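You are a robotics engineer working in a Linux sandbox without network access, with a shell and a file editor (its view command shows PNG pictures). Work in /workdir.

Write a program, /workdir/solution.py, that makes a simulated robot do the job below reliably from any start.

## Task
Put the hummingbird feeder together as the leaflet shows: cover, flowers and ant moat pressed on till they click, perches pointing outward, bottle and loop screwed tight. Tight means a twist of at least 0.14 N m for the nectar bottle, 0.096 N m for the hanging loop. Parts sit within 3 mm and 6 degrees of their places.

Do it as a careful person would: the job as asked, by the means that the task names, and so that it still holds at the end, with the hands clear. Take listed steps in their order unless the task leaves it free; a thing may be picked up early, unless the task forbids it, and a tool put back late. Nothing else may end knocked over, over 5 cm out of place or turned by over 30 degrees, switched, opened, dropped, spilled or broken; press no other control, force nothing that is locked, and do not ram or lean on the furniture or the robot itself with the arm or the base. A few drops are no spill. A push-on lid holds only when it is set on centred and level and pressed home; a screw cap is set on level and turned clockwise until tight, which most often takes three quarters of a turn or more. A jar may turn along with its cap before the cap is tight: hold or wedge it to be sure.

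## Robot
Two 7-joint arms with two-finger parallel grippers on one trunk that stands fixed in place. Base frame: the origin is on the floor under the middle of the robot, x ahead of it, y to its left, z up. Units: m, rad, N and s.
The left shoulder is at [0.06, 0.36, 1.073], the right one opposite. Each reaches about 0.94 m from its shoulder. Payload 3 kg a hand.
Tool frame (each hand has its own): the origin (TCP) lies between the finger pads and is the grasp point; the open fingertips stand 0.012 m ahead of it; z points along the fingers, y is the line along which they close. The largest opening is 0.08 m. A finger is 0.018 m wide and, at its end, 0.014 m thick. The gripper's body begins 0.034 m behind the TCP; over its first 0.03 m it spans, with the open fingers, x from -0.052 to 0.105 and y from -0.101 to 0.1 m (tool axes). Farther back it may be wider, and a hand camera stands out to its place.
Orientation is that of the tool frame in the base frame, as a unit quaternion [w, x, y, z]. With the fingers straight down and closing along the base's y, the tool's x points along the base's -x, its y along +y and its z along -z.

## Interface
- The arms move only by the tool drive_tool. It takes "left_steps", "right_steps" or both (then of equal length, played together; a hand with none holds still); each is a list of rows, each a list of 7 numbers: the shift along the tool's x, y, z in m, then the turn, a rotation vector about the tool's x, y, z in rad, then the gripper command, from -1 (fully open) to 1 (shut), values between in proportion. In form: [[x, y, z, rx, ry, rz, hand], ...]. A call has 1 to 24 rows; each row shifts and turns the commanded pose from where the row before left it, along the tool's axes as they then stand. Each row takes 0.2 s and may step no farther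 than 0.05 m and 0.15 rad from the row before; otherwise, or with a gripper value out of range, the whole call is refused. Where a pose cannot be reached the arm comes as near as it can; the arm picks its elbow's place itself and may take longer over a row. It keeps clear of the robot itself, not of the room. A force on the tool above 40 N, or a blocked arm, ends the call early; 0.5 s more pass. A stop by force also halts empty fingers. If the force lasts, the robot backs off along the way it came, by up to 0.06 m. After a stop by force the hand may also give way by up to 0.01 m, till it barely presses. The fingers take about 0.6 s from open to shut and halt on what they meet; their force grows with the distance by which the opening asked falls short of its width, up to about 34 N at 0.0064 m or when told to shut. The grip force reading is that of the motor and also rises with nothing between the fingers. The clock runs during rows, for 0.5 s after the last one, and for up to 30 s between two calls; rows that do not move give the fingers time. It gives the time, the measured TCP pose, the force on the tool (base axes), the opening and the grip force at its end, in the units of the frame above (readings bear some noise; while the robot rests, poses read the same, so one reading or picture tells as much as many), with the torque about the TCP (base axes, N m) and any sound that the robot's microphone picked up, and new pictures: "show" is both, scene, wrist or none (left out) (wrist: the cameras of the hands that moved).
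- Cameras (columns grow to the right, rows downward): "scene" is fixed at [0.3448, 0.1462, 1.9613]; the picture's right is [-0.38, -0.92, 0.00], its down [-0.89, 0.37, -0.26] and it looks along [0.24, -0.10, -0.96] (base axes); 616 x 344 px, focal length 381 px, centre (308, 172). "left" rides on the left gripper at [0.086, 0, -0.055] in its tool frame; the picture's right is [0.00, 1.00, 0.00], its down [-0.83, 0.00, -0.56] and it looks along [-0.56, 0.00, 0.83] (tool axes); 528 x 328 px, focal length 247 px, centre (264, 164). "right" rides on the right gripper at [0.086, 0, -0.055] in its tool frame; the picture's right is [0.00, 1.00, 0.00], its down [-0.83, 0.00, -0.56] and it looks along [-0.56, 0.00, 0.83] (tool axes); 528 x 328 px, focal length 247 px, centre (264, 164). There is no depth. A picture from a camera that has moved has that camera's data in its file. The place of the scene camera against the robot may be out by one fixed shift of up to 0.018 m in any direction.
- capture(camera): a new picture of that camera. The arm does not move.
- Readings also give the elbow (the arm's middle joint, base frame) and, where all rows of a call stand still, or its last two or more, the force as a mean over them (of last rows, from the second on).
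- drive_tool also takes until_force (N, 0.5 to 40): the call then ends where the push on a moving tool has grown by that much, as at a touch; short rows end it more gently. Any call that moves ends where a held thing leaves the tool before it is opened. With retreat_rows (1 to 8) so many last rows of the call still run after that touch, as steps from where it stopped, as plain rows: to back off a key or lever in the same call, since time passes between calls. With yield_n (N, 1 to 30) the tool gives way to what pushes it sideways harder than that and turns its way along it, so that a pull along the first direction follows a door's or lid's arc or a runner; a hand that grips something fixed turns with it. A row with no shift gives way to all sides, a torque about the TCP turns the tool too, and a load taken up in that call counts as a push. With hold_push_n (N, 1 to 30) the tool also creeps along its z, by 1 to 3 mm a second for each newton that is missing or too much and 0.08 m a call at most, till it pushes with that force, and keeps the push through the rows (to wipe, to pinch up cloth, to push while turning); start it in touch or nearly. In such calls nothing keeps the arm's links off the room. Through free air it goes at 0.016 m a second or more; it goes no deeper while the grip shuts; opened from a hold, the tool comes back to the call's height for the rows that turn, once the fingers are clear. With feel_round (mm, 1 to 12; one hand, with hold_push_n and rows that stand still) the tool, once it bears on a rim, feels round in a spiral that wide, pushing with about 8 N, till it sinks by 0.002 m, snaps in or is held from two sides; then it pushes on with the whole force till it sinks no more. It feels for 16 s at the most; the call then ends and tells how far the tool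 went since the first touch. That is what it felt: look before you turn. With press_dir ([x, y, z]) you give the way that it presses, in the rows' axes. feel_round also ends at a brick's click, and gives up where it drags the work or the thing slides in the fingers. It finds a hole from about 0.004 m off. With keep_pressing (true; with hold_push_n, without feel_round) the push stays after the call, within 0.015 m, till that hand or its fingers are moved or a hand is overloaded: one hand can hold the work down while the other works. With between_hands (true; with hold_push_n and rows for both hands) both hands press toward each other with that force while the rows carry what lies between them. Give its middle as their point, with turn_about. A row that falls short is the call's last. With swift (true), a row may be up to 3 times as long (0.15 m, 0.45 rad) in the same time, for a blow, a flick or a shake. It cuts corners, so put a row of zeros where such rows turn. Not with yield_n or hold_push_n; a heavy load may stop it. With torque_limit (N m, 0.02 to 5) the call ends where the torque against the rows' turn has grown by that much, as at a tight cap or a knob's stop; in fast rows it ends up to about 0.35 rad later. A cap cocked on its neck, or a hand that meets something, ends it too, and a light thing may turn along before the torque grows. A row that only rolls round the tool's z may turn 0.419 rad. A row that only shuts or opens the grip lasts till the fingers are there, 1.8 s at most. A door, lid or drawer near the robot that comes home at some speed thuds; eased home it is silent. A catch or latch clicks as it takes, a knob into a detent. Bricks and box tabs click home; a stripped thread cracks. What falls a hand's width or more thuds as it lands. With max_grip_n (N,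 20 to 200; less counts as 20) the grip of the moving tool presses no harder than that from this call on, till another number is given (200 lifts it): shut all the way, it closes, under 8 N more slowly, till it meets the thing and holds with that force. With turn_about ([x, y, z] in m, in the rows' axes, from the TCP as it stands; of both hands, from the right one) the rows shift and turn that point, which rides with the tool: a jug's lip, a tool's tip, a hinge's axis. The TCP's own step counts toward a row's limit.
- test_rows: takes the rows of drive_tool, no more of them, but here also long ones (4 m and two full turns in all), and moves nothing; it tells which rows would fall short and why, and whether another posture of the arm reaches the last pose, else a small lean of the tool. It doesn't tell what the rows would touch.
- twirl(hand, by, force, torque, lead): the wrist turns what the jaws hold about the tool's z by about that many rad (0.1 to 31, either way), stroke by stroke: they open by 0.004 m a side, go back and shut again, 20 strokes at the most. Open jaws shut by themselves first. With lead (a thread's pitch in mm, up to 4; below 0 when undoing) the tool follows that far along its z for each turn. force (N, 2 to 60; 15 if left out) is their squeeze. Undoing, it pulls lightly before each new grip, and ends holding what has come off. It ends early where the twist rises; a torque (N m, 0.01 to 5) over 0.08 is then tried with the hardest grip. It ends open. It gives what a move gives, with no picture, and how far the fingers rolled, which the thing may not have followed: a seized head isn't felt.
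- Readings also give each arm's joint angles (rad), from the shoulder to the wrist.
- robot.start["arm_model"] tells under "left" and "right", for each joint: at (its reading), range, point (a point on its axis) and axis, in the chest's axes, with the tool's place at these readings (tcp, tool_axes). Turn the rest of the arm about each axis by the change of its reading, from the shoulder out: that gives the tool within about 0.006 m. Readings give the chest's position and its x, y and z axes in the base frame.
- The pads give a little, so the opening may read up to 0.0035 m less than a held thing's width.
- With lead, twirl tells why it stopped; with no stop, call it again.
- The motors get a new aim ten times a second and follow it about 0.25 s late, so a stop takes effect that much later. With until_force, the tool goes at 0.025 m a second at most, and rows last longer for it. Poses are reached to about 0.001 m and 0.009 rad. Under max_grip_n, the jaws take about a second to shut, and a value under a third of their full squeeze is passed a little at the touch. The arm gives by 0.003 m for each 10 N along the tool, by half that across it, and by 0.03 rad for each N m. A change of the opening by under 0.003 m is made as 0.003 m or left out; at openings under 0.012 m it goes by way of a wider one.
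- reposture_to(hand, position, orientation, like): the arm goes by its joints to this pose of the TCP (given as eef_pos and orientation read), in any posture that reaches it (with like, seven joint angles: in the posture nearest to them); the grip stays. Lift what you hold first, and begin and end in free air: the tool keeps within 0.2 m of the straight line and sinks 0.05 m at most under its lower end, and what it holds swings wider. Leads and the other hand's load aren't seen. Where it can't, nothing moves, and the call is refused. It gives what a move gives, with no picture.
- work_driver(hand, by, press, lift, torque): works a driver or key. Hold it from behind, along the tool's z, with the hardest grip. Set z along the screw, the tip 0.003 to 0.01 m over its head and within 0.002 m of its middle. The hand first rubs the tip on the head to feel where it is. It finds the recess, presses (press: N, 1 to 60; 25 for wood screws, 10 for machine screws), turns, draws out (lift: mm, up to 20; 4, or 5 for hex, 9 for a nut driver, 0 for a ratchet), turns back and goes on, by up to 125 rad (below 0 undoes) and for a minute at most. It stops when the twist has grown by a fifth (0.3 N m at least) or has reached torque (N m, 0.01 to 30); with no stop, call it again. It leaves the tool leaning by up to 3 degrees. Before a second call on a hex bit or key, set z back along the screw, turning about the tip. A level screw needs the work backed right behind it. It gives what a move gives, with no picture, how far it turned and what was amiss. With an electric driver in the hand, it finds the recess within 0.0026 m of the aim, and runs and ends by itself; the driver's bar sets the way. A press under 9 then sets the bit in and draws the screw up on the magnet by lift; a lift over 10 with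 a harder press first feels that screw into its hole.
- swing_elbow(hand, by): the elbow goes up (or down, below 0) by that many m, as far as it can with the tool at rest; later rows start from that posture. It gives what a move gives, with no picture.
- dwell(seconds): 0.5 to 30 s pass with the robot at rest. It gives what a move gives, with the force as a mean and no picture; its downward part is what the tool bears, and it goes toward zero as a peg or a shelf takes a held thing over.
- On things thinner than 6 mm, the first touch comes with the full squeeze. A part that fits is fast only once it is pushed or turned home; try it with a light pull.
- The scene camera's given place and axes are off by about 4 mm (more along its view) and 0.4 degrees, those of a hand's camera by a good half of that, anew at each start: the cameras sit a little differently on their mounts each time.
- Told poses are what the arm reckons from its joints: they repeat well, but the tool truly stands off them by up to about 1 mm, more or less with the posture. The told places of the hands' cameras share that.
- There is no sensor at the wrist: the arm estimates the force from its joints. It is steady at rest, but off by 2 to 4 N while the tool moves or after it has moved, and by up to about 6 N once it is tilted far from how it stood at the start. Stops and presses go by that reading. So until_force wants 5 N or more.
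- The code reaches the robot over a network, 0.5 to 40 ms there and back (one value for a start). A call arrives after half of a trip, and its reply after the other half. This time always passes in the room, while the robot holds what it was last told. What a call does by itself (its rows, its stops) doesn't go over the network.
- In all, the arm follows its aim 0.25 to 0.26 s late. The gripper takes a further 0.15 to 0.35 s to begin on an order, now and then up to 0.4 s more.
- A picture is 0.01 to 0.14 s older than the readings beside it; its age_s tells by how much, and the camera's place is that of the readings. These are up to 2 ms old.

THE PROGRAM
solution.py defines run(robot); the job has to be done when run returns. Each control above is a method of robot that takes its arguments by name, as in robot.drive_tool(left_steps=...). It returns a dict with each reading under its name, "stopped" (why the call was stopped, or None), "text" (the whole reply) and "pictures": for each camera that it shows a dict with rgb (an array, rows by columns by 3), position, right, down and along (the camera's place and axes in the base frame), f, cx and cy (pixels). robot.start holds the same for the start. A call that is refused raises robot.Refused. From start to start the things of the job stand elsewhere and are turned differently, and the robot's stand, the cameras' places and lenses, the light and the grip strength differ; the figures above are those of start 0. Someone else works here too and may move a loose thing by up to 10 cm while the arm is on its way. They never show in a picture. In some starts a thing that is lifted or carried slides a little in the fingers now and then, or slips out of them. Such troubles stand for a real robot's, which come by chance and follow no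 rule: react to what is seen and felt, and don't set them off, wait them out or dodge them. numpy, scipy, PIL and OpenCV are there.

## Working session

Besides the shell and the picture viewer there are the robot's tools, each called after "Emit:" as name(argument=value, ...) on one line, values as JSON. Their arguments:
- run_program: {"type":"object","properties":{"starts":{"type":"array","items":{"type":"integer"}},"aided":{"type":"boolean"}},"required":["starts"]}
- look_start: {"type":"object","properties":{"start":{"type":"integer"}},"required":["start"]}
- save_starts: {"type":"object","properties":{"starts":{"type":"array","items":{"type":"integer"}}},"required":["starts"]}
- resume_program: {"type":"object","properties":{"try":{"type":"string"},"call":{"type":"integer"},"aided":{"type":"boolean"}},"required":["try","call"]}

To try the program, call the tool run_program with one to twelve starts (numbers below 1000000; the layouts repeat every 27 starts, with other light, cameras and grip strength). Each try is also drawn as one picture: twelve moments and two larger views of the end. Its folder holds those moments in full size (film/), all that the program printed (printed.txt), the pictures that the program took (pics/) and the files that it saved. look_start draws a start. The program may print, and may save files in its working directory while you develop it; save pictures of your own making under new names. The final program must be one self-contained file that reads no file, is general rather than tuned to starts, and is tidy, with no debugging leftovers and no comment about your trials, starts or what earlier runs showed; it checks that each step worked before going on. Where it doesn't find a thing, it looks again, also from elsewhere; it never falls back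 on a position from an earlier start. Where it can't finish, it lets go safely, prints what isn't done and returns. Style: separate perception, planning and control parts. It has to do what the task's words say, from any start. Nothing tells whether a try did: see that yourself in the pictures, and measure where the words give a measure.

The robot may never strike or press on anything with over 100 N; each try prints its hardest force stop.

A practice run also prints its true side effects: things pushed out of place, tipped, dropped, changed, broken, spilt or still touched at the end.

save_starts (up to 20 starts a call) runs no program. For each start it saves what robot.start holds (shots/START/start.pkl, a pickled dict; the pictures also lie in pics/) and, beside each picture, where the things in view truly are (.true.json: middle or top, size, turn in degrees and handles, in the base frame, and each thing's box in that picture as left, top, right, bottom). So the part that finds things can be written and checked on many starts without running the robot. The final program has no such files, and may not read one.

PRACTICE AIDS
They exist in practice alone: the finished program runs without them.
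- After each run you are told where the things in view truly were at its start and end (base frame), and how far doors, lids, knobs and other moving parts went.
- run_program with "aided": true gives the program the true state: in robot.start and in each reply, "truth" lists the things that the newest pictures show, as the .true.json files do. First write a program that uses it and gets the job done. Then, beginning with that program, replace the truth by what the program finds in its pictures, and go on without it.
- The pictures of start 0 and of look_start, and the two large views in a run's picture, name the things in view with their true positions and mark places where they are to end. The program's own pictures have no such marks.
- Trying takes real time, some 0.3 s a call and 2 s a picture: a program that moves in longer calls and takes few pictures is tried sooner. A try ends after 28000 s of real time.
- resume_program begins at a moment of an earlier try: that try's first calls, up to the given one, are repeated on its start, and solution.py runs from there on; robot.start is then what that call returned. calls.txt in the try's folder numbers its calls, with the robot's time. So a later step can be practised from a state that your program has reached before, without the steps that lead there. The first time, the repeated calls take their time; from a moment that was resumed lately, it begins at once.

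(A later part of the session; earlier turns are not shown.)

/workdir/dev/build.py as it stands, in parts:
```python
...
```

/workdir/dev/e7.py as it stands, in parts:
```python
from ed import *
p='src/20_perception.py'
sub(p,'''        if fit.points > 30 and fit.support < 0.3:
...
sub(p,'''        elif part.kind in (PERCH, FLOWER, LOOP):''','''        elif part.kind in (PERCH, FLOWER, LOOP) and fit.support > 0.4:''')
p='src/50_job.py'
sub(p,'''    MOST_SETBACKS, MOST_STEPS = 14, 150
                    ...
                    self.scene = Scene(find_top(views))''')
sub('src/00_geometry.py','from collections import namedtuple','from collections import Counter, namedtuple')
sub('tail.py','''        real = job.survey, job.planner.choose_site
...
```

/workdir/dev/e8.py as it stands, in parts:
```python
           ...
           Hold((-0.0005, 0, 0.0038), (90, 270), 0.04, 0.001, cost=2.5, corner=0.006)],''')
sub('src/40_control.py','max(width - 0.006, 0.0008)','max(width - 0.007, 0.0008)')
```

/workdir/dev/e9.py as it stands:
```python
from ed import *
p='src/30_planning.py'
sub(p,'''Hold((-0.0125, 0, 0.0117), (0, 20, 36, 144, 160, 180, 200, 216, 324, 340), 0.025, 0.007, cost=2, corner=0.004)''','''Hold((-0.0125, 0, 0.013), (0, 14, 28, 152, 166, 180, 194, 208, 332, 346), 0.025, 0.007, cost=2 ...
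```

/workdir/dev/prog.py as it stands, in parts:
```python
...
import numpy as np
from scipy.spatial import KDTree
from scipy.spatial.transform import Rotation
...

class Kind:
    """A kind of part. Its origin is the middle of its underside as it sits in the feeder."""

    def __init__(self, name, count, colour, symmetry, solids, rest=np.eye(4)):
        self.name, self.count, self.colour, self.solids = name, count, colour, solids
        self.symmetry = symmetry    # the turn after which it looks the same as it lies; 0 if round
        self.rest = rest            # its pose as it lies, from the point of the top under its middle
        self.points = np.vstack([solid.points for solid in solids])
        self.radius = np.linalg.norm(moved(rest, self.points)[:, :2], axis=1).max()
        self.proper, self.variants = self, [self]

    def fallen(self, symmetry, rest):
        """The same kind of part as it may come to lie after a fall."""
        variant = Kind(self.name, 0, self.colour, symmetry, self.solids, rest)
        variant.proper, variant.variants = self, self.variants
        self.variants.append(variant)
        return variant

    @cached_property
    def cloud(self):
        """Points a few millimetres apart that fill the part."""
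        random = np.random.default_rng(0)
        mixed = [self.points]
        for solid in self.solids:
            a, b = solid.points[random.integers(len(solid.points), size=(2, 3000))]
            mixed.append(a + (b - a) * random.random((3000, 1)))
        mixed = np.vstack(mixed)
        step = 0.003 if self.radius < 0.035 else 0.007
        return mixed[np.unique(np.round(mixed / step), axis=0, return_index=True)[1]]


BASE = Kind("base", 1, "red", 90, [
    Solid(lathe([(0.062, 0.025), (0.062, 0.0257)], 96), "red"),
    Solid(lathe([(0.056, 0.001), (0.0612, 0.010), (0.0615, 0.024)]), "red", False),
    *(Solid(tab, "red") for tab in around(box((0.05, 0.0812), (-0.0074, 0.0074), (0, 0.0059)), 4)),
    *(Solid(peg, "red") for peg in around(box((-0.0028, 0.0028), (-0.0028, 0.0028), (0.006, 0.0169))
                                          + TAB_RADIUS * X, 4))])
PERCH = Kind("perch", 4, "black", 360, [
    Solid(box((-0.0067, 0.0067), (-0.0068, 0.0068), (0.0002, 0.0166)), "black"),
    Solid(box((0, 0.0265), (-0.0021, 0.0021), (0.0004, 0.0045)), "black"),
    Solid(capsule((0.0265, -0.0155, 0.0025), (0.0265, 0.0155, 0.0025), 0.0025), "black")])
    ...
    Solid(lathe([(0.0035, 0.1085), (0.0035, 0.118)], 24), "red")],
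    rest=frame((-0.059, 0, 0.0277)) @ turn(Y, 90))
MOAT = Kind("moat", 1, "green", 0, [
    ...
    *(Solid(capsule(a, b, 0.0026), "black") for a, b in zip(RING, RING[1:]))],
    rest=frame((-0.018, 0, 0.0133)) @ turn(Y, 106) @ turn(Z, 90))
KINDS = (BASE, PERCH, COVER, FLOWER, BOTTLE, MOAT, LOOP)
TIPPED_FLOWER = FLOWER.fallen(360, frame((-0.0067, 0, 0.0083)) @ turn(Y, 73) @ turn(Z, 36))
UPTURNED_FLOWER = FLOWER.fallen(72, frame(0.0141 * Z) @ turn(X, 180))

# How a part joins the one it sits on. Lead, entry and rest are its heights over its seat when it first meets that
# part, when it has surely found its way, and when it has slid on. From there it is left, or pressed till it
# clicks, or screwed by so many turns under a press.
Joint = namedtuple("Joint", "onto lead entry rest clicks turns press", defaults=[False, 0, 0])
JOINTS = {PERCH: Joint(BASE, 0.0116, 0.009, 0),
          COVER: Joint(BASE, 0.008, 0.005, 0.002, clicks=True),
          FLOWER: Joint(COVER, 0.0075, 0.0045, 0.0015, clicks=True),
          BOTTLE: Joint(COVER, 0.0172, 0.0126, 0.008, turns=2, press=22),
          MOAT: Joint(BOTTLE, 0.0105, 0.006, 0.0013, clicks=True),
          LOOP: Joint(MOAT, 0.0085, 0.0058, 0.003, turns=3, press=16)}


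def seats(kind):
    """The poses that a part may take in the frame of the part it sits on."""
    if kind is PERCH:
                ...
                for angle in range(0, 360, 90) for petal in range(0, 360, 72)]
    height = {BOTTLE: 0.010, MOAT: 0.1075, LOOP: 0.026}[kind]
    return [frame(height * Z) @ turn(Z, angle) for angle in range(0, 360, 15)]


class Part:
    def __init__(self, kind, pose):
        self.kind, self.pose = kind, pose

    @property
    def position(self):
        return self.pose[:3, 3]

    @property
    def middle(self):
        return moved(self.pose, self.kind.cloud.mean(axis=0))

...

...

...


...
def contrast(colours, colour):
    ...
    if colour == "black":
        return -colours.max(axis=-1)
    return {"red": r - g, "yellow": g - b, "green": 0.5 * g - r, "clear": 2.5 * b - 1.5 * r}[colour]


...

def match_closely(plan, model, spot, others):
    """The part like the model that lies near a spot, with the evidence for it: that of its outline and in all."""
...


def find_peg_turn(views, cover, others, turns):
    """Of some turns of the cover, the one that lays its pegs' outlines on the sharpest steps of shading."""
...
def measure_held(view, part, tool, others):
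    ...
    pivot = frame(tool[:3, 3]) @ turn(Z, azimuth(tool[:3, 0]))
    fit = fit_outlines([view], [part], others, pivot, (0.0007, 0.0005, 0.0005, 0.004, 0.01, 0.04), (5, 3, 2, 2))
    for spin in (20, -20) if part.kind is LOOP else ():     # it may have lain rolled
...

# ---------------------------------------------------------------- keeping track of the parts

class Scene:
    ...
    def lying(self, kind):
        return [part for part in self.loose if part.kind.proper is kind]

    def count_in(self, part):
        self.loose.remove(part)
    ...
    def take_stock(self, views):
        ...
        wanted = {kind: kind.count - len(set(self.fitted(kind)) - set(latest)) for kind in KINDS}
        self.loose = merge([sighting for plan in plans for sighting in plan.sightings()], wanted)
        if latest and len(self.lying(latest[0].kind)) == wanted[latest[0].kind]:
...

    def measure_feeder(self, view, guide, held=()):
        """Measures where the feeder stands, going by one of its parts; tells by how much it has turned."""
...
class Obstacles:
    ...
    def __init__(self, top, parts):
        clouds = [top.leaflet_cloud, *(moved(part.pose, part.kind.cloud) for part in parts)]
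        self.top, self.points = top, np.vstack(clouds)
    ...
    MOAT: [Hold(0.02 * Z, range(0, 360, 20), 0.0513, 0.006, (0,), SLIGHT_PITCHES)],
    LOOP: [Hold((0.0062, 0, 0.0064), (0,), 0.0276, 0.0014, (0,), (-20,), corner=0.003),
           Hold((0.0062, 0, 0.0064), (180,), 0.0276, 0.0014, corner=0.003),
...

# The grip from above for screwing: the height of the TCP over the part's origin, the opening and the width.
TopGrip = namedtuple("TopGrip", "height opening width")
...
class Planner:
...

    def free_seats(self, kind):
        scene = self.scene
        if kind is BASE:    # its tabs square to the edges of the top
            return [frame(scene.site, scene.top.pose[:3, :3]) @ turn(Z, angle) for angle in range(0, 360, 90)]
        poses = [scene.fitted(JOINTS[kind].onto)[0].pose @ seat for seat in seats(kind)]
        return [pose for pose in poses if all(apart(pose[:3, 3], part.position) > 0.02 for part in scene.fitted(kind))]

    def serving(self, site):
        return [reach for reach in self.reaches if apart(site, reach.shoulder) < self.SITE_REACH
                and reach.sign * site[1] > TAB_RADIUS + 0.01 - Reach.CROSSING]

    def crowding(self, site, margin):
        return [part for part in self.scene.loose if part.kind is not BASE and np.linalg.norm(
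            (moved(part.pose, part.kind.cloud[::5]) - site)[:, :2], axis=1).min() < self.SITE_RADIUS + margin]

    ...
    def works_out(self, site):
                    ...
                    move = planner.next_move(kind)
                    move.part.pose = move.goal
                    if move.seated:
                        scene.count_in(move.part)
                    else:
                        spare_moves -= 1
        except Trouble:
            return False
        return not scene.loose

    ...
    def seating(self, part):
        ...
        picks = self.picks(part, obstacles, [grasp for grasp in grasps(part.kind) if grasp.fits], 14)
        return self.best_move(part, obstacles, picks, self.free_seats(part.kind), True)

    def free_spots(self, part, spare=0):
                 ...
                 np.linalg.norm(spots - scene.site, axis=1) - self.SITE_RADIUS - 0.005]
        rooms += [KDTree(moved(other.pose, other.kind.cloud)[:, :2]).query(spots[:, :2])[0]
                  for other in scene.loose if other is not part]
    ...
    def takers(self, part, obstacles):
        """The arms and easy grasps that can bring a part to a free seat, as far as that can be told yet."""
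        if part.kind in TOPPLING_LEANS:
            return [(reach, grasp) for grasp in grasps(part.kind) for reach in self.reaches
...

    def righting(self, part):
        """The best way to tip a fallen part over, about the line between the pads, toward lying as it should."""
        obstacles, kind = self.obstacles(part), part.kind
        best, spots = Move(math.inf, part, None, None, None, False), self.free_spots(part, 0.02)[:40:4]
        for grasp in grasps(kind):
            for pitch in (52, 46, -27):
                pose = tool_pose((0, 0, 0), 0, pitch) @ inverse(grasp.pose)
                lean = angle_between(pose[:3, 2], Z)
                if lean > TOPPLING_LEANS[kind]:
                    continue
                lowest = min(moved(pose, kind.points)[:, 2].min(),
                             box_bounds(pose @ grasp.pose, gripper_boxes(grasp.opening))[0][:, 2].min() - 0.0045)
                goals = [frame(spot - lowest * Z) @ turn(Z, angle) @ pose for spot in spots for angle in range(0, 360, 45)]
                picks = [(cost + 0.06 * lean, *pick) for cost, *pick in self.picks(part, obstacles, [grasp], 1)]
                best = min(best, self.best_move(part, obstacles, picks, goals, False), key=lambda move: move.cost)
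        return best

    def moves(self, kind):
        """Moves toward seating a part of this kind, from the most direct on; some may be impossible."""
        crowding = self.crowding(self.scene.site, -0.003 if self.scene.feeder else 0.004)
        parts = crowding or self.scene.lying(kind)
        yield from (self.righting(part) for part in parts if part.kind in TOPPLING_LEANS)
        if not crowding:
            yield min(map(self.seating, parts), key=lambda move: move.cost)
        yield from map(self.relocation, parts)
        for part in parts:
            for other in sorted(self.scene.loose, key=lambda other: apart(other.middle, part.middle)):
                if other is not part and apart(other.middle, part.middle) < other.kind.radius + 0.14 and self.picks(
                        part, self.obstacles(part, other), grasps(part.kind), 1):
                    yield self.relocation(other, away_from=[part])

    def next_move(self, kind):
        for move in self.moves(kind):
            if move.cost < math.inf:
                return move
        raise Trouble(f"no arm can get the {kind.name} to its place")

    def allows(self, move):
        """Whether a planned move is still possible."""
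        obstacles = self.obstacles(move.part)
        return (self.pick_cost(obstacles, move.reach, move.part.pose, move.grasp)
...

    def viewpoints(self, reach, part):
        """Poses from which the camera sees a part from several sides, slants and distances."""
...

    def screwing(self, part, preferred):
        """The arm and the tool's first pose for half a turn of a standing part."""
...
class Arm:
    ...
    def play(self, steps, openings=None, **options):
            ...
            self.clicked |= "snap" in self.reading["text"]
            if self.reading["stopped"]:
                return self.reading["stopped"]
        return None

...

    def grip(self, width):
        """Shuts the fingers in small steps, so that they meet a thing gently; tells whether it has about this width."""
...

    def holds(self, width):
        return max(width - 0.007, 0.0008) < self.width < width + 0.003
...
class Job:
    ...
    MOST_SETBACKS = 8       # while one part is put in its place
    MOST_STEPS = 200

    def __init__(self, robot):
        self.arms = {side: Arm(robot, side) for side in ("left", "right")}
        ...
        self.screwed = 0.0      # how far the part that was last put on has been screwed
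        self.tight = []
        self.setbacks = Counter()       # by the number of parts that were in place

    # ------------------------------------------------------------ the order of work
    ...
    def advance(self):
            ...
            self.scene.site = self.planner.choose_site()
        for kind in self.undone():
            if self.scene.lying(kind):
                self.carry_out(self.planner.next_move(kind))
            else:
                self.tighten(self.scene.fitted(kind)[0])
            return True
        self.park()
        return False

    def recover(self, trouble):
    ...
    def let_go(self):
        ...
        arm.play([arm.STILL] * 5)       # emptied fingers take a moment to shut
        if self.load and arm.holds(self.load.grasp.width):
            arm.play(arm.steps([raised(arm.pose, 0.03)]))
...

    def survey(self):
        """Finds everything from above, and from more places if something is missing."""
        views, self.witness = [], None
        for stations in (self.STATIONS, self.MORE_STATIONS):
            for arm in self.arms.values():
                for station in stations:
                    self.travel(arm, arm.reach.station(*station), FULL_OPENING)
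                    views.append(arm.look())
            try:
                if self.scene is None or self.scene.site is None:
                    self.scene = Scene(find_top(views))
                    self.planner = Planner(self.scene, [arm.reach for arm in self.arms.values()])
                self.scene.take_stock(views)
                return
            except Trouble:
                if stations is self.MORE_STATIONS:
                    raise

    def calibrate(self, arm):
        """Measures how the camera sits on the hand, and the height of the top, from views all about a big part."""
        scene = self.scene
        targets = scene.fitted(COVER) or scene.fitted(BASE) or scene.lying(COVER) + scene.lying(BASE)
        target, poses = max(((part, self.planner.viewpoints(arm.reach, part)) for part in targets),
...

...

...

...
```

View /workdir/dev/a.png

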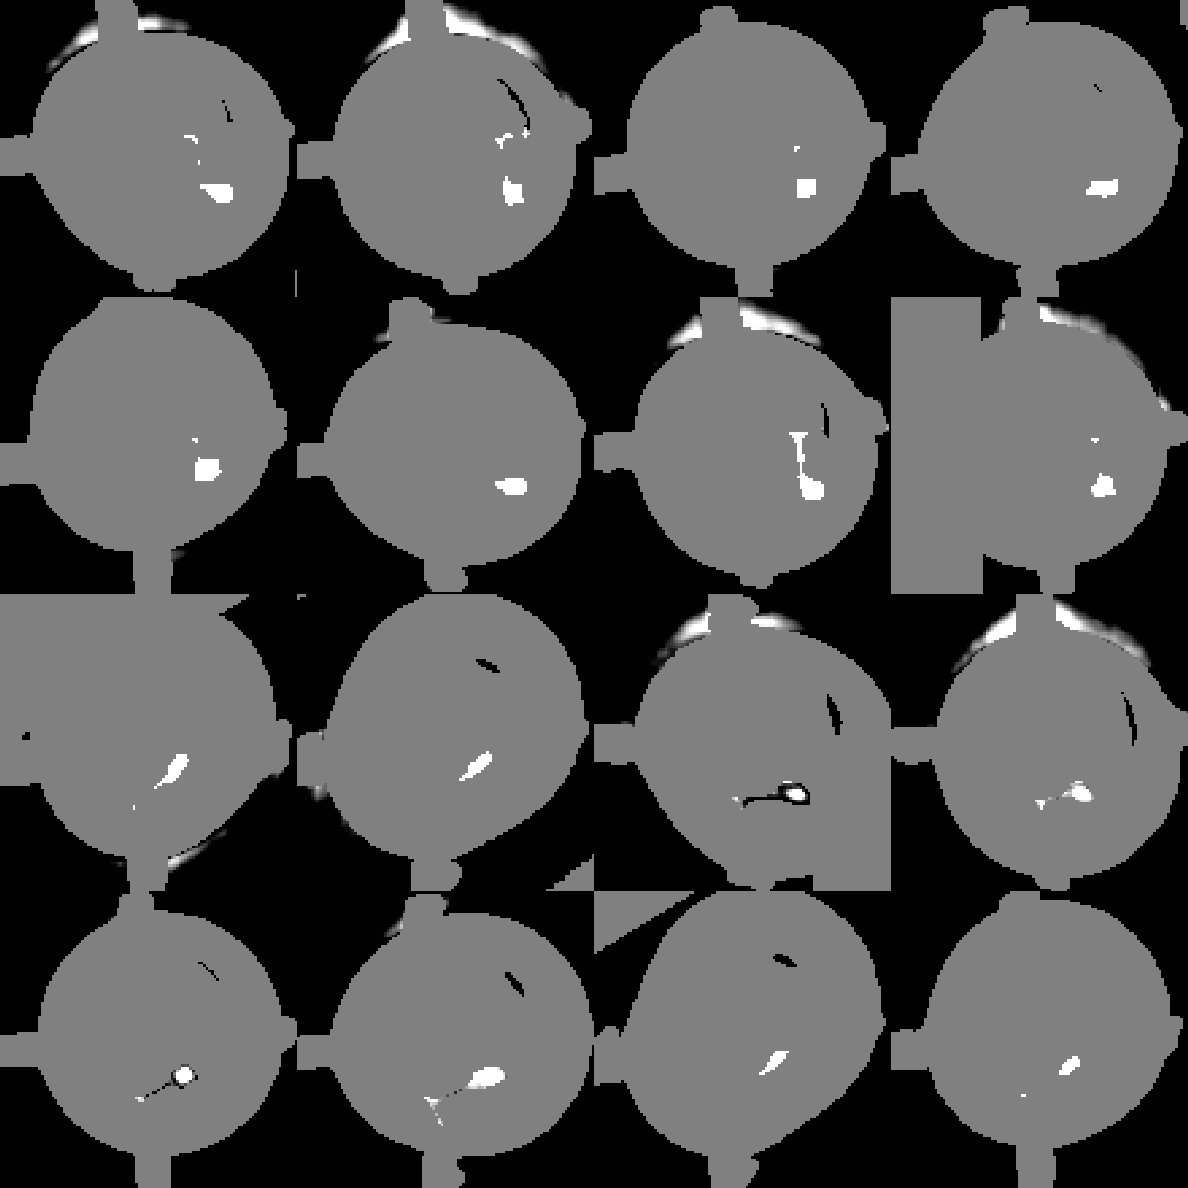

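```bash
cd /workdir/dev; cat ed.py; cat > e1.py <<'E'
from ed import *
P='src/10_parts.py'
between(P,'class Kind:','BASE = Kind(','''class Kind:
    """A kind of part. Its origin is the middle of its underside as it sits in the feeder."""

    def __init__(self, name, count, colour, symmetry, solids, rest=np.eye(4), spins=(0,), hollow=None):
        self.name, self.count, self.colour, self.solids = name, count, colour, solids
        self.symmetry = symmetry    # the turn after which it looks the same as it lies; 0 if round
        self.rest = rest            # its pose as it lies, from the point of the top under its middle
        self.spins = spins          # the turns about its own axis in which it lies as well
        self.hollow = hollow        # tells by radius and height where the fingers can reach into it
        self.points = np.vstack([solid.points for solid in solids])
        self.radius = np.linalg.norm(moved(rest, self.points)[:, :2], axis=1).max()

    @cached_property
    def cloud(self):
        """Points a few millimetres apart that fill the part."""
        random = np.random.default_rng(0)
        mixed = [self.points]
        for solid in self.solids:
            a, b = solid.points[random.integers(len(solid.points), size=(2, 3000))]
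            mixed.append(a + (b - a) * random.random((3000, 1)))
        mixed = np.vstack(mixed)
        if self.hollow:
            mixed = mixed[~self.hollow(np.hypot(mixed[:, 0], mixed[:, 1]), mixed[:, 2])]
        step = 0.003 if self.radius < 0.035 else 0.007
        return mixed[np.unique(np.round(mixed / step), axis=0, return_index=True)[1]]

    @cached_property
    def middle(self):
        return self.cloud.mean(axis=0)

    @cached_property
    def rests(self):
        return np.array([self.rest @ turn(Z, spin) for spin in self.spins])

    def lean(self, up):
        """How far the part is from lying as it should, when these directions of its own frame point up."""
        return np.degrees(np.arccos(np.clip(up @ self.rests[:, 2, :3].T, -1, 1).max(axis=-1)))

    def toppled(self, ups):
        """The directions that point up once the part, let go with some others up, has come to rest."""
        hull = self.points[ConvexHull(self.points).vertices] - self.middle
        for _ in range(100):
            lowest = hull[(ups @ hull.T).argmin(axis=1)]
            lever = lowest - ups * (lowest * ups).sum(axis=1, keepdims=True)
            ups = ups + 0.03 * lever / (np.linalg.norm(lever, axis=1, keepdims=True) + 0.0005)
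            ups /= np.linalg.norm(ups, axis=1, keepdims=True)
        return ups

    def laid(self, pose, height):
        """The nearest pose in which the part lies as it should on a top at some height."""
        rest = self.rests[(self.rests[:, 2, :3] @ pose[2, :3]).argmax()]
        level = turn(Z, azimuth((pose @ inverse(rest))[:3, 0])) @ self.rest
        return shifted(level, (moved(pose, self.middle) - moved(level, self.middle)) * (X + Y) + height * Z)


''')
sub(P,'''                                          + TAB_RADIUS * X, 4))])''','''                                          + TAB_RADIUS * X, 4))],
    hollow=lambda radius, height: (height > 0.002) & (radius < 0.054 + 0.2 * height))''')
sub(P,'rest=frame((-0.059, 0, 0.0277)) @ turn(Y, 90))','rest=frame((-0.059, 0, 0.0277)) @ turn(Y, 90), spins=range(0, 360, 5))')
sub(P,'rest=frame((-0.018, 0, 0.0133)) @ turn(Y, 106) @ turn(Z, 90))','rest=frame((-0.018, 0, 0.0133)) @ turn(Y, 106) @ turn(Z, 90), spins=(0, 12, -12, 24, -24, 180, 192, 168, 204, 156))')
between(P,'TIPPED_FLOWER =','\n# How a part joins','')
sub(P,'''    def __init__(self, kind, pose):
        self.kind, self.pose = kind, pose
''','''    def __init__(self, kind, pose, doubtful=False):
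        self.kind, self.pose = kind, pose
        self.doubtful = doubtful    # whether it may have fallen since it was last seen from close by
        self.askew = False          # whether it lies on the wrong side, or on another part
''')
sub(P,'moved(self.pose, self.kind.cloud.mean(axis=0))','moved(self.pose, self.kind.middle)')
sub(P,'''    @property
    def footing(self):''','''    @property
    def cloud(self):
        return moved(self.pose, self.kind.cloud)

    @property
    def footing(self):''')
sub('src/00_geometry.py','from scipy.spatial import KDTree','from scipy.spatial import ConvexHull, KDTree')

P='src/20_perception.py'
between(P,'def match_closely','def find_peg_turn','''def match_closely(plan, part, others):
    """The pose of a part that lies about where it did, with the evidence for it."""
    kind = part.kind
    sighting = plan.identify([part], part.spot, 0.018, kind.symmetry)
    first, matches = Part(kind, sighting.pose), []
    rolls = kind is LOOP        # it may lie rolled onto either side of its ring
    for angle, spin in itertools.product((0, 180), (0, 25, -25)) if rolls else [(0, 0)]:
        level = turned(first.pose, angle, first.spot)
        guess = Part(kind, level @ turn(Z, spin))
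        pivot = frame(guess.middle, Part(kind, level).footing[:3, :3])
        fit = fit_outlines([plan.view], [guess], others, pivot, (0.01, 0.01, 0, 0.4 * rolls, 0.03 * rolls, 0.3))
        pose = fit.motion @ guess.pose
        if rolls:
            pose = shifted(turned(level, azimuth(pose[:3, 2]) - azimuth(level[:3, 2])), (pose - level)[:3, 3] * (X + Y))
        matches.append((pose, fit.support + 0.4 * max(sighting.quality, 0)))
    return max(matches, key=lambda match: match[1])


''')
sub(P,'(0.0007, 0.0005, 0.0005, 0.004, 0.01, 0.04)','(0.0005, 0.0004, 0.0005, 0.004, 0.01, 0.04)')
sub(P,'''# ---------------------------------------------------------------- keeping track of the parts
''','''# ---------------------------------------------------------------- parts that have fallen

class Traces:
    """Where some views show the colour of a kind of part that none of the other parts accounts for."""

    def __init__(self, views, kind, others, top):
        self.views, self.kind, self.top = views, kind, top
        self.others = [other for other in others if other.kind.colour == kind.colour or other.kind not in (BASE, MOAT)]
        known = [solid.points for other in others for solid in other.solids() if solid.colour == kind.colour]
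        ground = [moved(top.pose, box((0.003, top.size[0] - 0.003), (0.003, top.size[1] - 0.003), (0,)))]
        self.maps = []
        for view in views:
            unknown = view.finger_mask | view.mask([top.leaflet, *known], grow=1)
            if kind.colour in ("black", "clear"):
                unknown |= ~view.mask(ground)
            self.maps.append(np.pad((self._likeness(view.balanced) * ~unknown)[1:-1, 1:-1], 1).astype(np.float32))

    def _likeness(self, image):
        hues = hue_maps(image)
        if self.kind.colour == "black":
            light = contrast(image, "black") * -1
            ground = cv2.morphologyEx(light, cv2.MORPH_CLOSE, np.ones((45, 45), np.uint8))
            return np.clip((0.53 - light / (ground + 0.01)) / 0.1, -1, -hues["green"])
        if self.kind.colour == "clear":
            blue = (image[..., 2] - image[..., 0]) / (image[..., 2] + image[..., 0] + 0.08)
            return np.clip((cv2.GaussianBlur(blue, (0, 0), 2) - 0.02) / 0.02, -1, 1) * (hues["red"] < 0)
        return hues[self.kind.colour]

    def agreement(self, points, least=-1):
        """For each set of points, how well they fall on the traces."""
        scores = [np.maximum(sample(image, view.project(some)), least).mean(axis=1)
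                  for some in np.array_split(points, len(points) // 5000 + 1) for view, image in zip(self.views, self.maps)]
        return np.hstack([np.mean(scores[k:k + len(self.views)], axis=0) for k in range(0, len(scores), len(self.views))])

    def samples(self, count):
        """Some points of the part, from its middle."""
        return np.random.default_rng(0).choice(self.kind.cloud, count) - self.kind.middle

    def locate(self, places):
        """The one of some places at which the part's middle most likely is, however the part is turned."""
        spun = np.vstack(around(self.samples(12) @ self.kind.rest[:3, :3].T, 5))
        return places[self.agreement(places[:, None] + spun, least=-0.2).argmax()]

    def pose_near(self, guess):
        """The pose of the part near a guess, and the share of its outlines that supports it."""
        kind, steps = self.kind, np.arange(-0.036, 0.037, 0.004)
        places = guess.middle + box(steps, steps, steps)
        middle = self.locate(places[places[:, 2] > self.top.height + 0.003])
        attitudes = np.concatenate([Rotation.random(1200, random_state=0).as_matrix(),
                                    [(turn(Z, angle) @ kind.rest)[:3, :3] for angle in range(0, 360, 10)]])
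        shapes, middles = self.samples(70) @ attitudes.transpose(0, 2, 1), np.tile(middle, (len(attitudes), 1))
        floors = self.top.height - (attitudes[:, 2] @ (kind.points - kind.middle).T).min(axis=1)
        shifts = np.vstack([np.zeros(3), np.eye(3), -np.eye(3)])
        for step in (0.006, 0.003, 0.003, 0.0015, 0.0015):
            trials = middles + step * shifts[:, None]
            trials[..., 2] = np.maximum(trials[..., 2], floors)
            scores = np.array([self.agreement(shapes + some[:, None]) for some in trials])
            middles = trials[scores.argmax(axis=0), np.arange(len(attitudes))]
        best = np.argsort(-scores.max(axis=0))[:16]
        found = []
        for pose in [guess.pose, *(frame(middles[k], attitudes[k]) @ frame(-kind.middle) for k in best)]:
            fit = fit_outlines(self.views, [Part(kind, pose)], self.others, frame(moved(pose, kind.middle)),
                               (0.005,) * 3 + (0.3,) * 3, (6, 4, 3, 2, 2))
            sunk = self.top.height - moved(fit.motion @ pose, kind.points)[:, 2].min()
            found.append((fit.motion @ pose, fit.support * min(fit.points / 100, 1) - 50 * max(sunk - 0.002, 0)))
        return max(found, key=lambda item: item[1])


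# ---------------------------------------------------------------- keeping track of the parts
''')
sub(P,'part.kind.proper is kind','part.kind is kind')
between(P,'''        self.loose = merge(''','    def measure_feeder','''        known, self.loose = self.loose, merge([sighting for plan in plans for sighting in plan.sightings()], wanted)
        if latest and len(self.lying(latest[0].kind)) == wanted[latest[0].kind]:
            self.feeder.pop()
        for part in self.loose if self.site is not None else ():
            part.doubtful = not any(other.kind is part.kind and not other.doubtful and not other.askew
                                    and apart(other.middle, part.middle) < 0.012 for other in known)

    def missing(self):
        return [kind for kind in KINDS for _ in range(kind.count - len(self.lying(kind) + self.fitted(kind)))]

    def find_strays(self, views):
        """Looks for the missing parts on the top and on the other parts, lying any way up."""
        for kind in self.missing():
            grid = self.top.grid(0.005)
            grounds = np.vstack([grid[self.top.leaflet_gap(grid) > 0], *(part.cloud for part in self.others())])
            middle = moved(kind.rest, kind.middle)
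            place = Traces(views, kind, self.others(), self.top).locate(grounds + middle[2] * Z)
            self.loose.append(Part(kind, shifted(kind.rest, place - middle), doubtful=True))

    def inspect(self, views, part):
        """Finds out from several sides how a part lies that may have fallen."""
        kind, others = part.kind, self.others(part)
        pose, support = Traces(views, kind, others, self.top).pose_near(part) if len(views) > 1 else (None, 0)
        part.pose, part.doubtful = pose if support > 0.3 else part.pose, False
        part.askew = support > 0.3 and bool(
            kind.lean(part.pose[2, :3]) > 11 or part.cloud[:, 2].min() > self.top.height + 0.006
            or any(other.kind.hollow and apart(other.middle, part.middle) < 0.06 for other in others))
        if not part.askew:
            part.pose = kind.laid(part.pose, self.top.height)

    def measure(self, view, part):
        """Measures the pose of a lying part from close by, and corrects the places of its neighbours."""
        others = self.others(part)
        if part.askew:
            fit = fit_outlines([view], [part], Traces([], part.kind, others, self.top).others, frame(part.middle),
                               (0.003, 0.003, 0.0005, 0.03, 0.03, 0.08), (5, 3, 2, 2))
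            pose, evidence = fit.motion @ part.pose, fit.support + 0.3 if fit.points > 30 else 1
        else:
            plan = Plan(view, self.top, [solid.points for fitted in self.feeder for solid in fitted.solids()])
            for other in self.loose:
                if other is not part and not other.askew and apart(other.middle, part.middle) < 0.2:
                    match = plan.match([other], 0.012)
                    if match.seen > 0.8 * match.area and match.score > 0.4 * match.area and np.linalg.norm(match.shift) > 0.002:
                        other.pose = shifted(other.pose, match.shift)
            pose, evidence = match_closely(plan, part, others)
        if evidence < (0.42 if part.kind is BOTTLE else 0.55):
            raise Trouble(f"the {part.kind.name} is not where it was")
        part.pose = pose
        if part.kind is COVER and not part.askew:
            part.pose = turned(part.pose, find_peg_turn([view], part, others, np.arange(-45.0, 45.0))[0])

''')
sub(P,'''        return -colours.max(axis=-1)''','''        return colours.min(axis=-1) - 2 * colours.max(axis=-1)''')
E
python e1.py && python build.py && python - <<'E'
import sys; sys.path.insert(0,'/workdir/dev')
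from prog import *
ups=Rotation.random(600,random_state=1).apply(Z)
for k in KINDS:
    r=k.toppled(ups); l=k.lean(r); h=-(r@(k.points-k.middle).T).min(1)
    c=Counter((int(round(a/6)*6),round(b*1e3)) for a,b in zip(l,h)); print(k.name,len(k.cloud),k.middle.round(4),c.most_common(8))
E
```

```text
def sub(path, old, new, count=1):
    path='/workdir/dev/'+path; s=open(path).read()
    assert s.count(old)>=1, ('missing', path, old[:60])
    assert count!=1 or s.count(old)==1, ('ambiguous', path, old[:60])
    open(path,'w').write(s.replace(old,new))
def between(path, start, end, new):
    """replace from start up to (not including) end"""
    path='/workdir/dev/'+path; s=open(path).read()
    assert s.count(start)==1, ('start', s.count(start), start[:60]); i=s.index(start); j=s.index(end,i+len(start)) if end else len(s)
    open(path,'w').write(s[:i]+new+s[j:])Traceback (most recent call last):
  File "<stdin>", line 2, in <module>
  File "/workdir/dev/prog.py", line 1329, in <module>
    TIPPED_FLOWER: [Hold((0.005, 0, 0.012), (0, 180), 0.0258, 0.002),
    ^^^^^^^^^^^^^
NameError: name 'TIPPED_FLOWER' is not defined
```

```bash
cd /workdir/dev; cat > e2.py <<'E'
from ed import *
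P='src/10_parts.py'
between(P,'# How a part joins','def seats','''# How a part joins the one it sits on. Lead, entry and rest are its heights over its seat when it first meets that
# part, when it has surely found its way, and when it has slid on. From there it is left, or pressed till it
# clicks, or screwed down by a depth in so many turns under a press.
Joint = namedtuple("Joint", "onto lead entry rest clicks depth turns press", defaults=[0, False, 0, 0, 0])
JOINTS = {PERCH: Joint(BASE, 0.0116, 0.003),
          COVER: Joint(BASE, 0.008, 0.005, 0.002, clicks=True),
          FLOWER: Joint(COVER, 0.0075, 0.0045, 0.0015, clicks=True),
          BOTTLE: Joint(COVER, 0.0092, 0.0046, depth=0.008, turns=2, press=22),
          MOAT: Joint(BOTTLE, 0.0105, 0.006, 0.0013, clicks=True),
          LOOP: Joint(MOAT, 0.007, 0.004, depth=0.003, turns=3, press=16)}


''')
sub(P,'{BOTTLE: 0.010, MOAT: 0.1075, LOOP: 0.026}','{BOTTLE: 0.018, MOAT: 0.1075, LOOP: 0.029}')
sub(P,'"""The poses that a part may take in the frame of the part it sits on."""','"""The poses at which a part may be put on, in the frame of the part it sits on."""')

P='src/20_perception.py'
sub(P,'''    def count_in(self, part):''','''    def free_seats(self, kind):
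        if kind is BASE:    # its tabs square to the edges of the top
            return [frame(self.site, self.top.pose[:3, :3]) @ turn(Z, angle) for angle in range(0, 360, 90)]
        poses = [onto.pose @ seat for onto in self.fitted(JOINTS[kind].onto) for seat in seats(kind)]
        return [pose for pose in poses if all(apart(pose[:3, 3], part.position) > 0.02 for part in self.fitted(kind))]

    def skew(self, perch):
        """By how much a perch is turned on its peg from pointing straight out."""
        return wrapped(azimuth(perch.pose[:3, 0]) - azimuth(self.feeder[0].pose[:3, 0]), 90)

    def count_in(self, part):''')
sub(P,'''        if not part.askew:
            part.pose = kind.laid(part.pose, self.top.height)
''','''        if not part.askew:
            part.pose = kind.laid(part.pose, self.top.height)
        elif kind in JOINTS and not JOINTS[kind].clicks and any(
                within(seat, part.pose, 0.0035, 11) for seat in self.free_seats(kind)):     # it has dropped into place
            part.pose = frame(part.position) @ turn(Z, azimuth(part.pose[:3, 0]))
            self.count_in(part)
''')

P='src/30_planning.py'
sub(P,'moved(part.pose, part.kind.cloud) for part in parts','part.cloud for part in parts')
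sub(P,'(moved(part.pose, part.kind.cloud[::5]) - site)','(part.cloud[::5] - site)')
sub(P,'moved(other.pose, other.kind.cloud)[:, :2]','other.cloud[:, :2]')
between(P,'    LOOP: [Hold(','# The grip from above','''    LOOP: [Hold((-0.0124, 0, 0.0117), (0,), 0.0196, 0.0018, (0,), (-20,)),
           Hold((-0.0130, 0, 0.0125), (180,), 0.0196, 0.0018),
           Hold((0.0062, 0, 0.0064), (0, 180), 0.0276, 0.0014, cost=1, corner=0.003),
           Hold((-0.0125, 0, 0.013), (14, 28, 152, 166, 194, 208, 332, 346), 0.025, 0.007, cost=2, corner=0.005)]}

# Where the open fingers can close on both ends of a fitted perch's bar, to turn it on its peg.
BAR_HOLDS = [Hold((0.0265, 0, 0.0025), (0, 180), 0.036, -0.003, (0, 12, -12)),
             Hold((0.0265, 0, 0.0025), (20, 160, 200, 340), 0.0341, -0.003, (0, 12, -12), cost=1)]

# Where a part can be pinched however it lies: the point between the pads, the line across them and the width.
PINCHES = {
    BASE: [(polar(0.0608, angle) + 0.02 * Z, polar(1, angle), 0.0025) for angle in range(45, 360, 90)],
    PERCH: [(0.009 * Z, Y, 0.0138), (0.012 * Z, X, 0.0138), (0.0084 * Z, Z, 0.0166),
            (0.0265 * X + 0.0025 * Z, Y, 0.036), (0.0155 * X + 0.0025 * Z, Y, 0.0045)],
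    COVER: [(0.021 * Z, polar(1, angle), 0.0489) for angle in range(0, 180, 15)],
    FLOWER: [(0.007 * Z, Z, 0.0141)] + [(height * Z, polar(1, angle), width) for angle in range(18, 180, 36)
                                        for height, width in ((0.0132, 0.0258), (0.005, 0.0176))],
    BOTTLE: [(height * Z, polar(1, angle), 0.0556) for angle in range(0, 180, 20) for height in (0.045, 0.08)],
    MOAT: [(0.018 * Z, polar(1, angle), 0.0513) for angle in range(0, 180, 20)],
    LOOP: [(0.005 * Z, polar(1, angle), 0.0196) for angle in range(0, 180, 30)] + [
        (RING_HEIGHT * Z, X, 0.028), ((RING_HEIGHT + 0.008) * Z, Y, 0.0052), (0.0197 * Z, Z, 0.0393)]}


def deepest(pose, opening, tip_height, cloud, width=None):
    """A tool's pose drawn back till it clears the ground and a part on it; None if that leaves nothing to hold.

    With a width, the fingers must also be free to close on that width.
    """
    boxes = gripper_boxes(opening)
    lows = box_bounds(pose, boxes)[0][:, 2]
    least = max(max(tip_height - lows[:2].min(), 0.0045 - lows[2:].min()) / -pose[2, 2], -0.002)
    for back in np.arange(least, 0.0105, 0.002):
        local = moved(inverse(backed(pose, back)), cloud)
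        if box_distances(local, boxes[4:7]).min() >= 0.002 and (width is None or min(
                box_distances(local, fingers[:4]).min() for fingers in (boxes, gripper_boxes(width + 0.003))) > 0):
            return backed(pose, back)
    return None


def grasps_at(kind, holds):
    """The grasps of a part that lies as it should, the cheapest first."""
    found, cloud = [], moved(kind.rest, kind.cloud)
    for hold in holds:
        for facing, pitch, roll in itertools.product(hold.facings, PITCHES, hold.rolls):
            opening = hold.width + (0.011 if roll else 0.015)
            pose = tool_pose(hold.point, facing, pitch, roll) @ frame(hold.corner * np.sign(pitch) * X)
            if (pose := deepest(pose, opening, hold.tip_height, cloud)) is not None:
                fits = pitch in hold.fitting_pitches and abs(roll) <= 15 * (kind is BOTTLE)
                cost = hold.cost + 0.03 * abs(pitch + 20 * (fits and kind in (BOTTLE, LOOP))) + 0.05 * abs(roll)
                found.append(Grasp(inverse(kind.rest) @ pose, opening, hold.width, cost, fits))
    return sorted(found, key=lambda grasp: grasp.cost)


@cache
def grasps(kind):
    return grasps_at(kind, HOLDS[kind])


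def pinches(part):
    """The grasps of a part that lies any way up, or where the usual ones do not get at it; the cheapest first."""
    grounded = Part(part.kind, raised(part.pose, -moved(part.pose, part.kind.points)[:, 2].min()))
    found, cloud = [], grounded.cloud
    for (point, line, width), way, pitch, offset, back in itertools.product(
            PINCHES[part.kind], (1, -1), PITCHES, (0, 0.005, -0.005), (0, 0.006)):
        across, opening = way * part.pose[:3, :3] @ line, width + 0.011
        roll = angle_between(across, Z) - 90
        pose = tool_pose(moved(grounded.pose, point), azimuth(across) + 90, pitch, roll) @ frame((offset, 0, -back))
        if abs(roll) < 40 and (pose := deepest(pose, opening, 0.0012, cloud, width)) is not None:
            shift = moved(inverse(pose) @ grounded.pose, point)     # of the point from the middle of the pads
            if shift[2] < 0.0105:
                cost = 0.015 * abs(pitch) + 0.04 * abs(roll) + 100 * np.linalg.norm(shift) + (width < 0.006)
                found.append(Grasp(inverse(grounded.pose) @ pose, opening, width, cost, False))
    return sorted(found, key=lambda grasp: grasp.cost)


''')
between(P,'    def free_seats(self, kind):','    def serving','')
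sub(P,'self.free_seats(part.kind)','self.scene.free_seats(part.kind)',2)
sub(P,'''                    move.part.pose = move.goal
                    if move.seated:
                        scene.count_in(move.part)
                    else:
                        spare_moves -= 1
''','''                    if move.seated:
                        move.part.pose = move.goal
                        scene.count_in(move.part)
                    else:
                        move.part.pose = move.part.kind.laid(move.goal, scene.top.height)
                        spare_moves -= 1
''')
between(P,'        if part.kind in TOPPLING_LEANS:','        easy = ','')
between(P,'    def righting(self, part):','    def next_move','''    def righting(self, part):
        """The best way to pinch a part and let it go so that it topples to lie as it should, or nearer to that."""
        obstacles, kind, options = self.obstacles(part), part.kind, []
        releases = [tool_pose((0, 0, 0), 0, pitch, roll) for pitch in (*PITCHES, 62) for roll in (0, 12, -12)]
        for grasp in pinches(part):
            poses = np.array(releases) @ inverse(grasp.pose)
            pose = poses[(kind.lean(poses[:, 2, :3]) + [0.2 * angle_between(tool[:3, 2], -Z) for tool in releases]).argmin()]
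            lowest = moved(pose, kind.points)[:, 2].min()
            drop = max(lowest - box_bounds(pose @ grasp.pose, gripper_boxes(grasp.opening))[0][:, 2].min() + 0.004, 0)
            options.append((grasp.cost + 0.03 * kind.lean(pose[2, :3]) + 100 * drop, grasp, raised(pose, drop - lowest)))
        outcomes = kind.lean(kind.toppled(np.array([pose[2, :3] for *_, pose in options]).reshape(-1, 3)))
        best, spots = Move(math.inf, part, None, None, None, False), self.free_spots(part, 0.015)
        for k in np.argsort([cost for cost, *_ in options] + 0.05 * outcomes):
            cost, grasp, pose = options[k]
            if cost + 0.05 * outcomes[k] + 0.7 > best.cost:
                break
            for pick_cost, reach, _ in self.picks(part, obstacles, [grasp._replace(cost=cost + 0.05 * outcomes[k])], 1):
                near = [spot for spot in spots if apart(spot, reach.shoulder) < 0.78 and reach.sign * spot[1] > -0.12]
                goals = [frame(spot - moved(pose, kind.middle) * (X + Y)) @ turned(pose, angle, moved(pose, kind.middle))
                         for spot in near[:24:4] for angle in range(0, 360, 45)]
                best = min(best, self.best_move(part, obstacles, [(pick_cost, reach, grasp)], goals, False),
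                           key=lambda move: move.cost)
        return best

    def moves(self, kind):
        """Moves toward seating a part of this kind, from the most direct on; some may be impossible."""
        loose = self.scene.loose
        hindering = sorted((part for part in loose if part.askew), key=lambda part: -part.middle[2]) or self.crowding(
            self.scene.site, -0.003 if self.scene.feeder else 0.004)
        parts = hindering or self.scene.lying(kind)
        if not hindering:
            yield min(map(self.seating, parts), key=lambda move: move.cost)
        yield from (self.righting(part) if part.askew else self.relocation(part) for part in parts)
        for part in parts:
            choice = pinches(part) if part.askew else grasps(part.kind)
            for other in sorted(loose, key=lambda other: apart(other.middle, part.middle)):
                if other is not part and not other.askew and apart(other.middle, part.middle) < other.kind.radius + 0.14 \\
                        and self.picks(part, self.obstacles(part, other), choice, 1):
                    yield self.relocation(other, away_from=[part])
            if not part.askew and not self.picks(part, self.obstacles(part), choice, 1):
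                yield self.righting(part)

''')
sub(P,'''    def viewpoints(self''','''    def leaves_room(self, part, reach, tool, opening):
        """Whether the hand that holds a part touches nothing at a pose."""
        posture = reach.posture(tool[:3, 3], tool[:3, 2])
        return min(self.obstacles(part).gaps(tool, posture, gripper_boxes(opening))) > -0.003

    def viewpoints(self''')
sub(P,'''    def screwing(self''','''    def nudging(self, perch):
        """The arm and the grasp, if there is one, by which a perch can be turned on its peg."""
        picks = self.picks(perch, self.obstacles(perch), grasps_at(PERCH, BAR_HOLDS), 8)
        return picks[0][1:] if picks else (None, None)

    def screwing(self''')

P='src/40_control.py'
sub(P,'''            if self.reading["stopped"]:
                return self.reading["stopped"]
''','''            if stop := self.reading["stopped"]:
                if "left the tool" in stop:
                    raise Trouble(f"a part has slipped out of the {self.side} hand")
                return stop
''')
between(P,'    def grip(self, width):','    def holds','''    def close(self, width, opening):
        """Closes the fingers in small steps, so that they meet a thing of some width gently, and on to an opening."""
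        openings = [*np.arange(self.opening - 0.0035, max(width - 0.005, opening + 0.003, 0.012), -0.0035), opening]
        self.opening = opening
        self.play([self.STILL] * len(openings), openings)

    def grip(self, width):
        """Shuts the fingers on a thing; tells whether it has about this width."""
        self.close(width, 0)
        return self.holds(width)

''')

P='src/50_job.py'
sub(P,'''        self.tight = []
''','''        self.tight = []
        self.unchecked = []     # the perches that the work may have jolted
''')
sub(P,'''        for kind in self.undone():
            if self.scene.lying(kind):
                self.carry_out(self.planner.next_move(kind))
            else:
                self.tighten(self.scene.fitted(kind)[0])
            return True
        self.park()
        return False
''','''        doubtful, undone = [part for part in self.scene.loose if part.doubtful], self.undone()
        if doubtful:
            self.inspect(doubtful[0])
        elif self.unchecked:
            self.trim(self.unchecked.pop())
        elif undone and self.scene.lying(undone[0]):
            self.carry_out(self.planner.next_move(undone[0]))
        elif undone:
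            self.tighten(self.scene.fitted(undone[0])[0])
        else:
            self.park()
            return False
        return True
''')
sub(P,'''        if self.load and arm.holds(self.load.grasp.width):''','''        if self.load and arm.holds(self.load.grasp.width):''')
between(P,'    def survey(self):','    def calibrate','''    def survey(self):
        """Finds everything from above, and from more places if something is missing."""
        views, self.witness = [], None
        for stations in (self.STATIONS, self.MORE_STATIONS):
            for arm in self.arms.values():
                for station in stations:
                    self.travel(arm, arm.reach.station(*station), FULL_OPENING)
                    views.append(arm.look())
            try:
                if self.scene is None or self.scene.site is None:
                    self.scene = Scene(find_top(views))
                    self.planner = Planner(self.scene, [arm.reach for arm in self.arms.values()])
            except Trouble:
                if stations is self.MORE_STATIONS:
                    raise
                continue
            self.scene.take_stock(views)
            if not self.scene.missing():
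                return
        if self.scene.site is None:
            raise Trouble(f"not in sight: {', '.join(kind.name for kind in self.scene.missing())}")
        self.scene.find_strays(views)

    def look_from(self, arm, poses):
        views = []
        for pose in poses:
            self.travel(arm, pose, FULL_OPENING)
            views.append(arm.look(self.scene.top))
        return views

    def inspect(self, part):
        """Looks at a part from several sides, with the arm that is nearer unless the other sees much more of it."""
        arm, poses = max(((arm, self.planner.viewpoints(arm.reach, part)) for arm in self.arms.values()),
                         key=lambda choice: len(choice[1]) + 2 * choice[0].calibrated
                         - 5 * apart(choice[0].reach.shoulder, part.middle))
        self.scene.inspect(self.look_from(arm, poses[::2] if len(poses) > 6 else poses), part)

''')
sub(P,'''        views = []
        for pose in poses:
            self.travel(arm, pose, FULL_OPENING)
            views.append(arm.look(scene.top))
        with''','''        views = self.look_from(arm, poses)
        with''')
sub(P,'''        targets = scene.fitted(COVER) or scene.fitted(BASE) or scene.lying(COVER) + scene.lying(BASE)
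        target, poses = max(((part, self.planner.viewpoints(arm.reach, part)) for part in targets),
                            key=lambda choice: len(choice[1]))''','''        targets = scene.fitted(COVER) or scene.fitted(BASE) or scene.lying(COVER) + scene.lying(BASE)
        target, poses = max(((part, self.planner.viewpoints(arm.reach, part) * (not part.askew)) for part in targets),
                            key=lambda choice: len(choice[1]))''')
sub(P,'''        for pose in self.planner.viewpoints(arm.reach, cover)[:1]:
            self.travel(arm, pose, FULL_OPENING)
            self.scene.measure_feeder(arm.look(self.scene.top), cover)''','''        for view in self.look_from(arm, self.planner.viewpoints(arm.reach, cover)[:1]):
            self.scene.measure_feeder(view, cover)''')
between(P,'        kind, expected = part.kind, part.pose','        if not arm.grip(grasp.width):','''        expected, part.doubtful = part.pose, True       # till the move has come to a good end
        self.travel(arm, backed(expected @ move.grasp.pose, Planner.STANDOFF), move.grasp.opening)
        try:
            self.scene.measure(arm.look(self.scene.top), part)
        except Trouble:
            arm.reach.shunned.append(expected @ move.grasp.pose)
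            raise
        if not (within(expected, part.pose, 0.015, 20) and self.planner.allows(move)):
            part.doubtful = False
            return
        self.pick(arm, part, move.grasp)
        self.travel(arm, raised(move.goal @ move.grasp.pose, Planner.HOVER))
        if move.seated and part.kind is not BASE:
            self.seat(move.goal)
        else:
            self.lay(move.goal)
        if move.seated:
            self.scene.count_in(part)
            self.screwed = 0.0
            if part.kind is FLOWER and not self.scene.lying(FLOWER):
                self.unchecked = self.scene.fitted(PERCH)
        self.release()
        if move.seated:
            self.scene.confirm(arm.look(self.scene.top), part)
        elif part.askew:        # how it has toppled remains to be seen
            part.pose = part.kind.laid(part.pose, self.scene.top.height)
        else:
            part.pose = part.kind.laid(part.pose, self.scene.top.height)
            self.scene.measure(arm.look(self.scene.top), part)
            part.doubtful = False

    @staticmethod
    def approach(arm, tool, part):
        """Brings the open fingers along the tool's axis round a part."""
        arm.follow([backed(tool, 0.06), backed(tool, 0.035)], exact=True)
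        if arm.feel(tool, 8, 0.004) > 0.003 and arm.feel(tool, 8) > 0.003:
            arm.reach.shunned.append(tool)
            raise Trouble(f"something is in the way at the {part.kind.name}")

    def pick(self, arm, part, grasp):
        tool = part.pose @ grasp.pose
        self.approach(arm, tool, part)
''')
between(P,'            if self.planner.place_cost(','            arm.follow([raised(tool, joint.lead','''            tool = goal @ self.load.grasp.pose
            if not self.planner.leaves_room(part, arm.reach, tool, self.load.grasp.opening):
                raise Trouble(f"the {part.kind.name} cannot be seated as it is held")
''')
sub(P,'part.pose = raised(goal, joint.rest * (joint.turns > 0))','part.pose = goal')
between(P,'        arm.clicked, rest = False','        for force in (14, 21','''        arm.clicked, rest = False, height + joint.rest
        if all(arm.press(rest, force) > joint.entry - joint.rest for force in (6, 9)):
            arm.search()
            if arm.pose[2, 3] > height + joint.entry and not arm.clicked:
                return False
        if not joint.clicks:
            if arm.press(rest, 9) > 0.0015:
                arm.press(rest, 16)
            return True
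''')
sub(P,'''    # ------------------------------------------------------------ screwing
''','''    def trim(self, perch):
        """Looks whether a perch still points straight out, and turns it back between the open fingers if not."""
        scene = self.scene
        reach, grasp = self.planner.nudging(perch)
        for _ in range(4 if reach else 0):
            arm = self.arms[reach.side]
            self.travel(arm, backed(turned(perch.pose, -scene.skew(perch)) @ grasp.pose, Planner.STANDOFF), grasp.opening)
            scene.confirm(arm.look(scene.top), perch)
            if abs(scene.skew(perch)) < self.MOST_SKEW:
                return
            perch.pose = turned(perch.pose, -scene.skew(perch))
            self.approach(arm, perch.pose @ grasp.pose, perch)
            arm.close(grasp.width, grasp.width + 0.0006)
            arm.set_opening(grasp.opening)
            arm.follow([backed(arm.pose, Planner.STANDOFF)])

    # ------------------------------------------------------------ screwing
''')
sub(P,'''    MOST_STEPS = 200
''','''    MOST_STEPS = 200
    MOST_SKEW = 3           # that is left to a perch
''')
sub(P,'''height = seats(kind)[0][2, 3] + joint.rest * max(1 - self.screwed / full, 0)''','''height = seats(kind)[0][2, 3] - joint.depth * min(self.screwed / full, 1)''')
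sub(P,'''                        self.tight.append(part)
''','''                        self.tight.append(part)
                        self.unchecked = scene.fitted(PERCH) if kind is LOOP else []
''')
E
python e2.py && python build.py && python - <<'E'
import sys; sys.path.insert(0,'/workdir/dev')
from prog import *
ups=Rotation.random(600,random_state=1).apply(Z)
for k in KINDS:
    r=k.toppled(ups); l=k.lean(r); h=-(r@(k.points-k.middle).T).min(1)
    c=Counter((int(round(a/6)*6),round(b*1e3)) for a,b in zip(l,h)); print(k.name,len(k.cloud),k.middle.round(4),c.most_common(8))
E
```

```text
base 581 [0.0001 0.0003 0.0105] [((180, 16), 151), ((0, 12), 122), ((0, 11), 81), ((180, 17), 78), ((180, 15), 53), ((96, 63), 40), ((0, 13), 32), ((90, 63), 22)]
perch 249 [ 0.0105 -0.0001  0.0058] [((150, 8), 189), ((0, 6), 176), ((90, 12), 99), ((90, 17), 33), ((132, 12), 29), ((90, 13), 11), ((132, 13), 8), ((114, 13), 5)]
cover 676 [-0.0001  0.0001  0.0085] [((180, 19), 319), ((0, 8), 161), ((0, 9), 120)]
flower 286 [-0.0001  0.      0.0087] [((180, 6), 192), ((72, 11), 190), ((78, 11), 86), ((0, 9), 52), ((66, 11), 43), ((0, 8), 37)]
bottle 844 [ 0.0001 -0.0001  0.0555] [((0, 28), 348), ((0, 29), 235), ((90, 56), 17)]
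moat 1504 [-0.0002  0.      0.0114] [((84, 25), 212), ((0, 12), 181), ((150, 23), 75), ((156, 22), 56), ((156, 23), 32), ((0, 11), 22), ((150, 22), 18), ((78, 25), 3)]
loop 384 [-0.     -0.      0.0149] [((6, 9), 353), ((6, 8), 59), ((0, 9), 32), ((108, 15), 31), ((18, 10), 20), ((102, 15), 17), ((24, 10), 17), ((12, 9), 15)]
```

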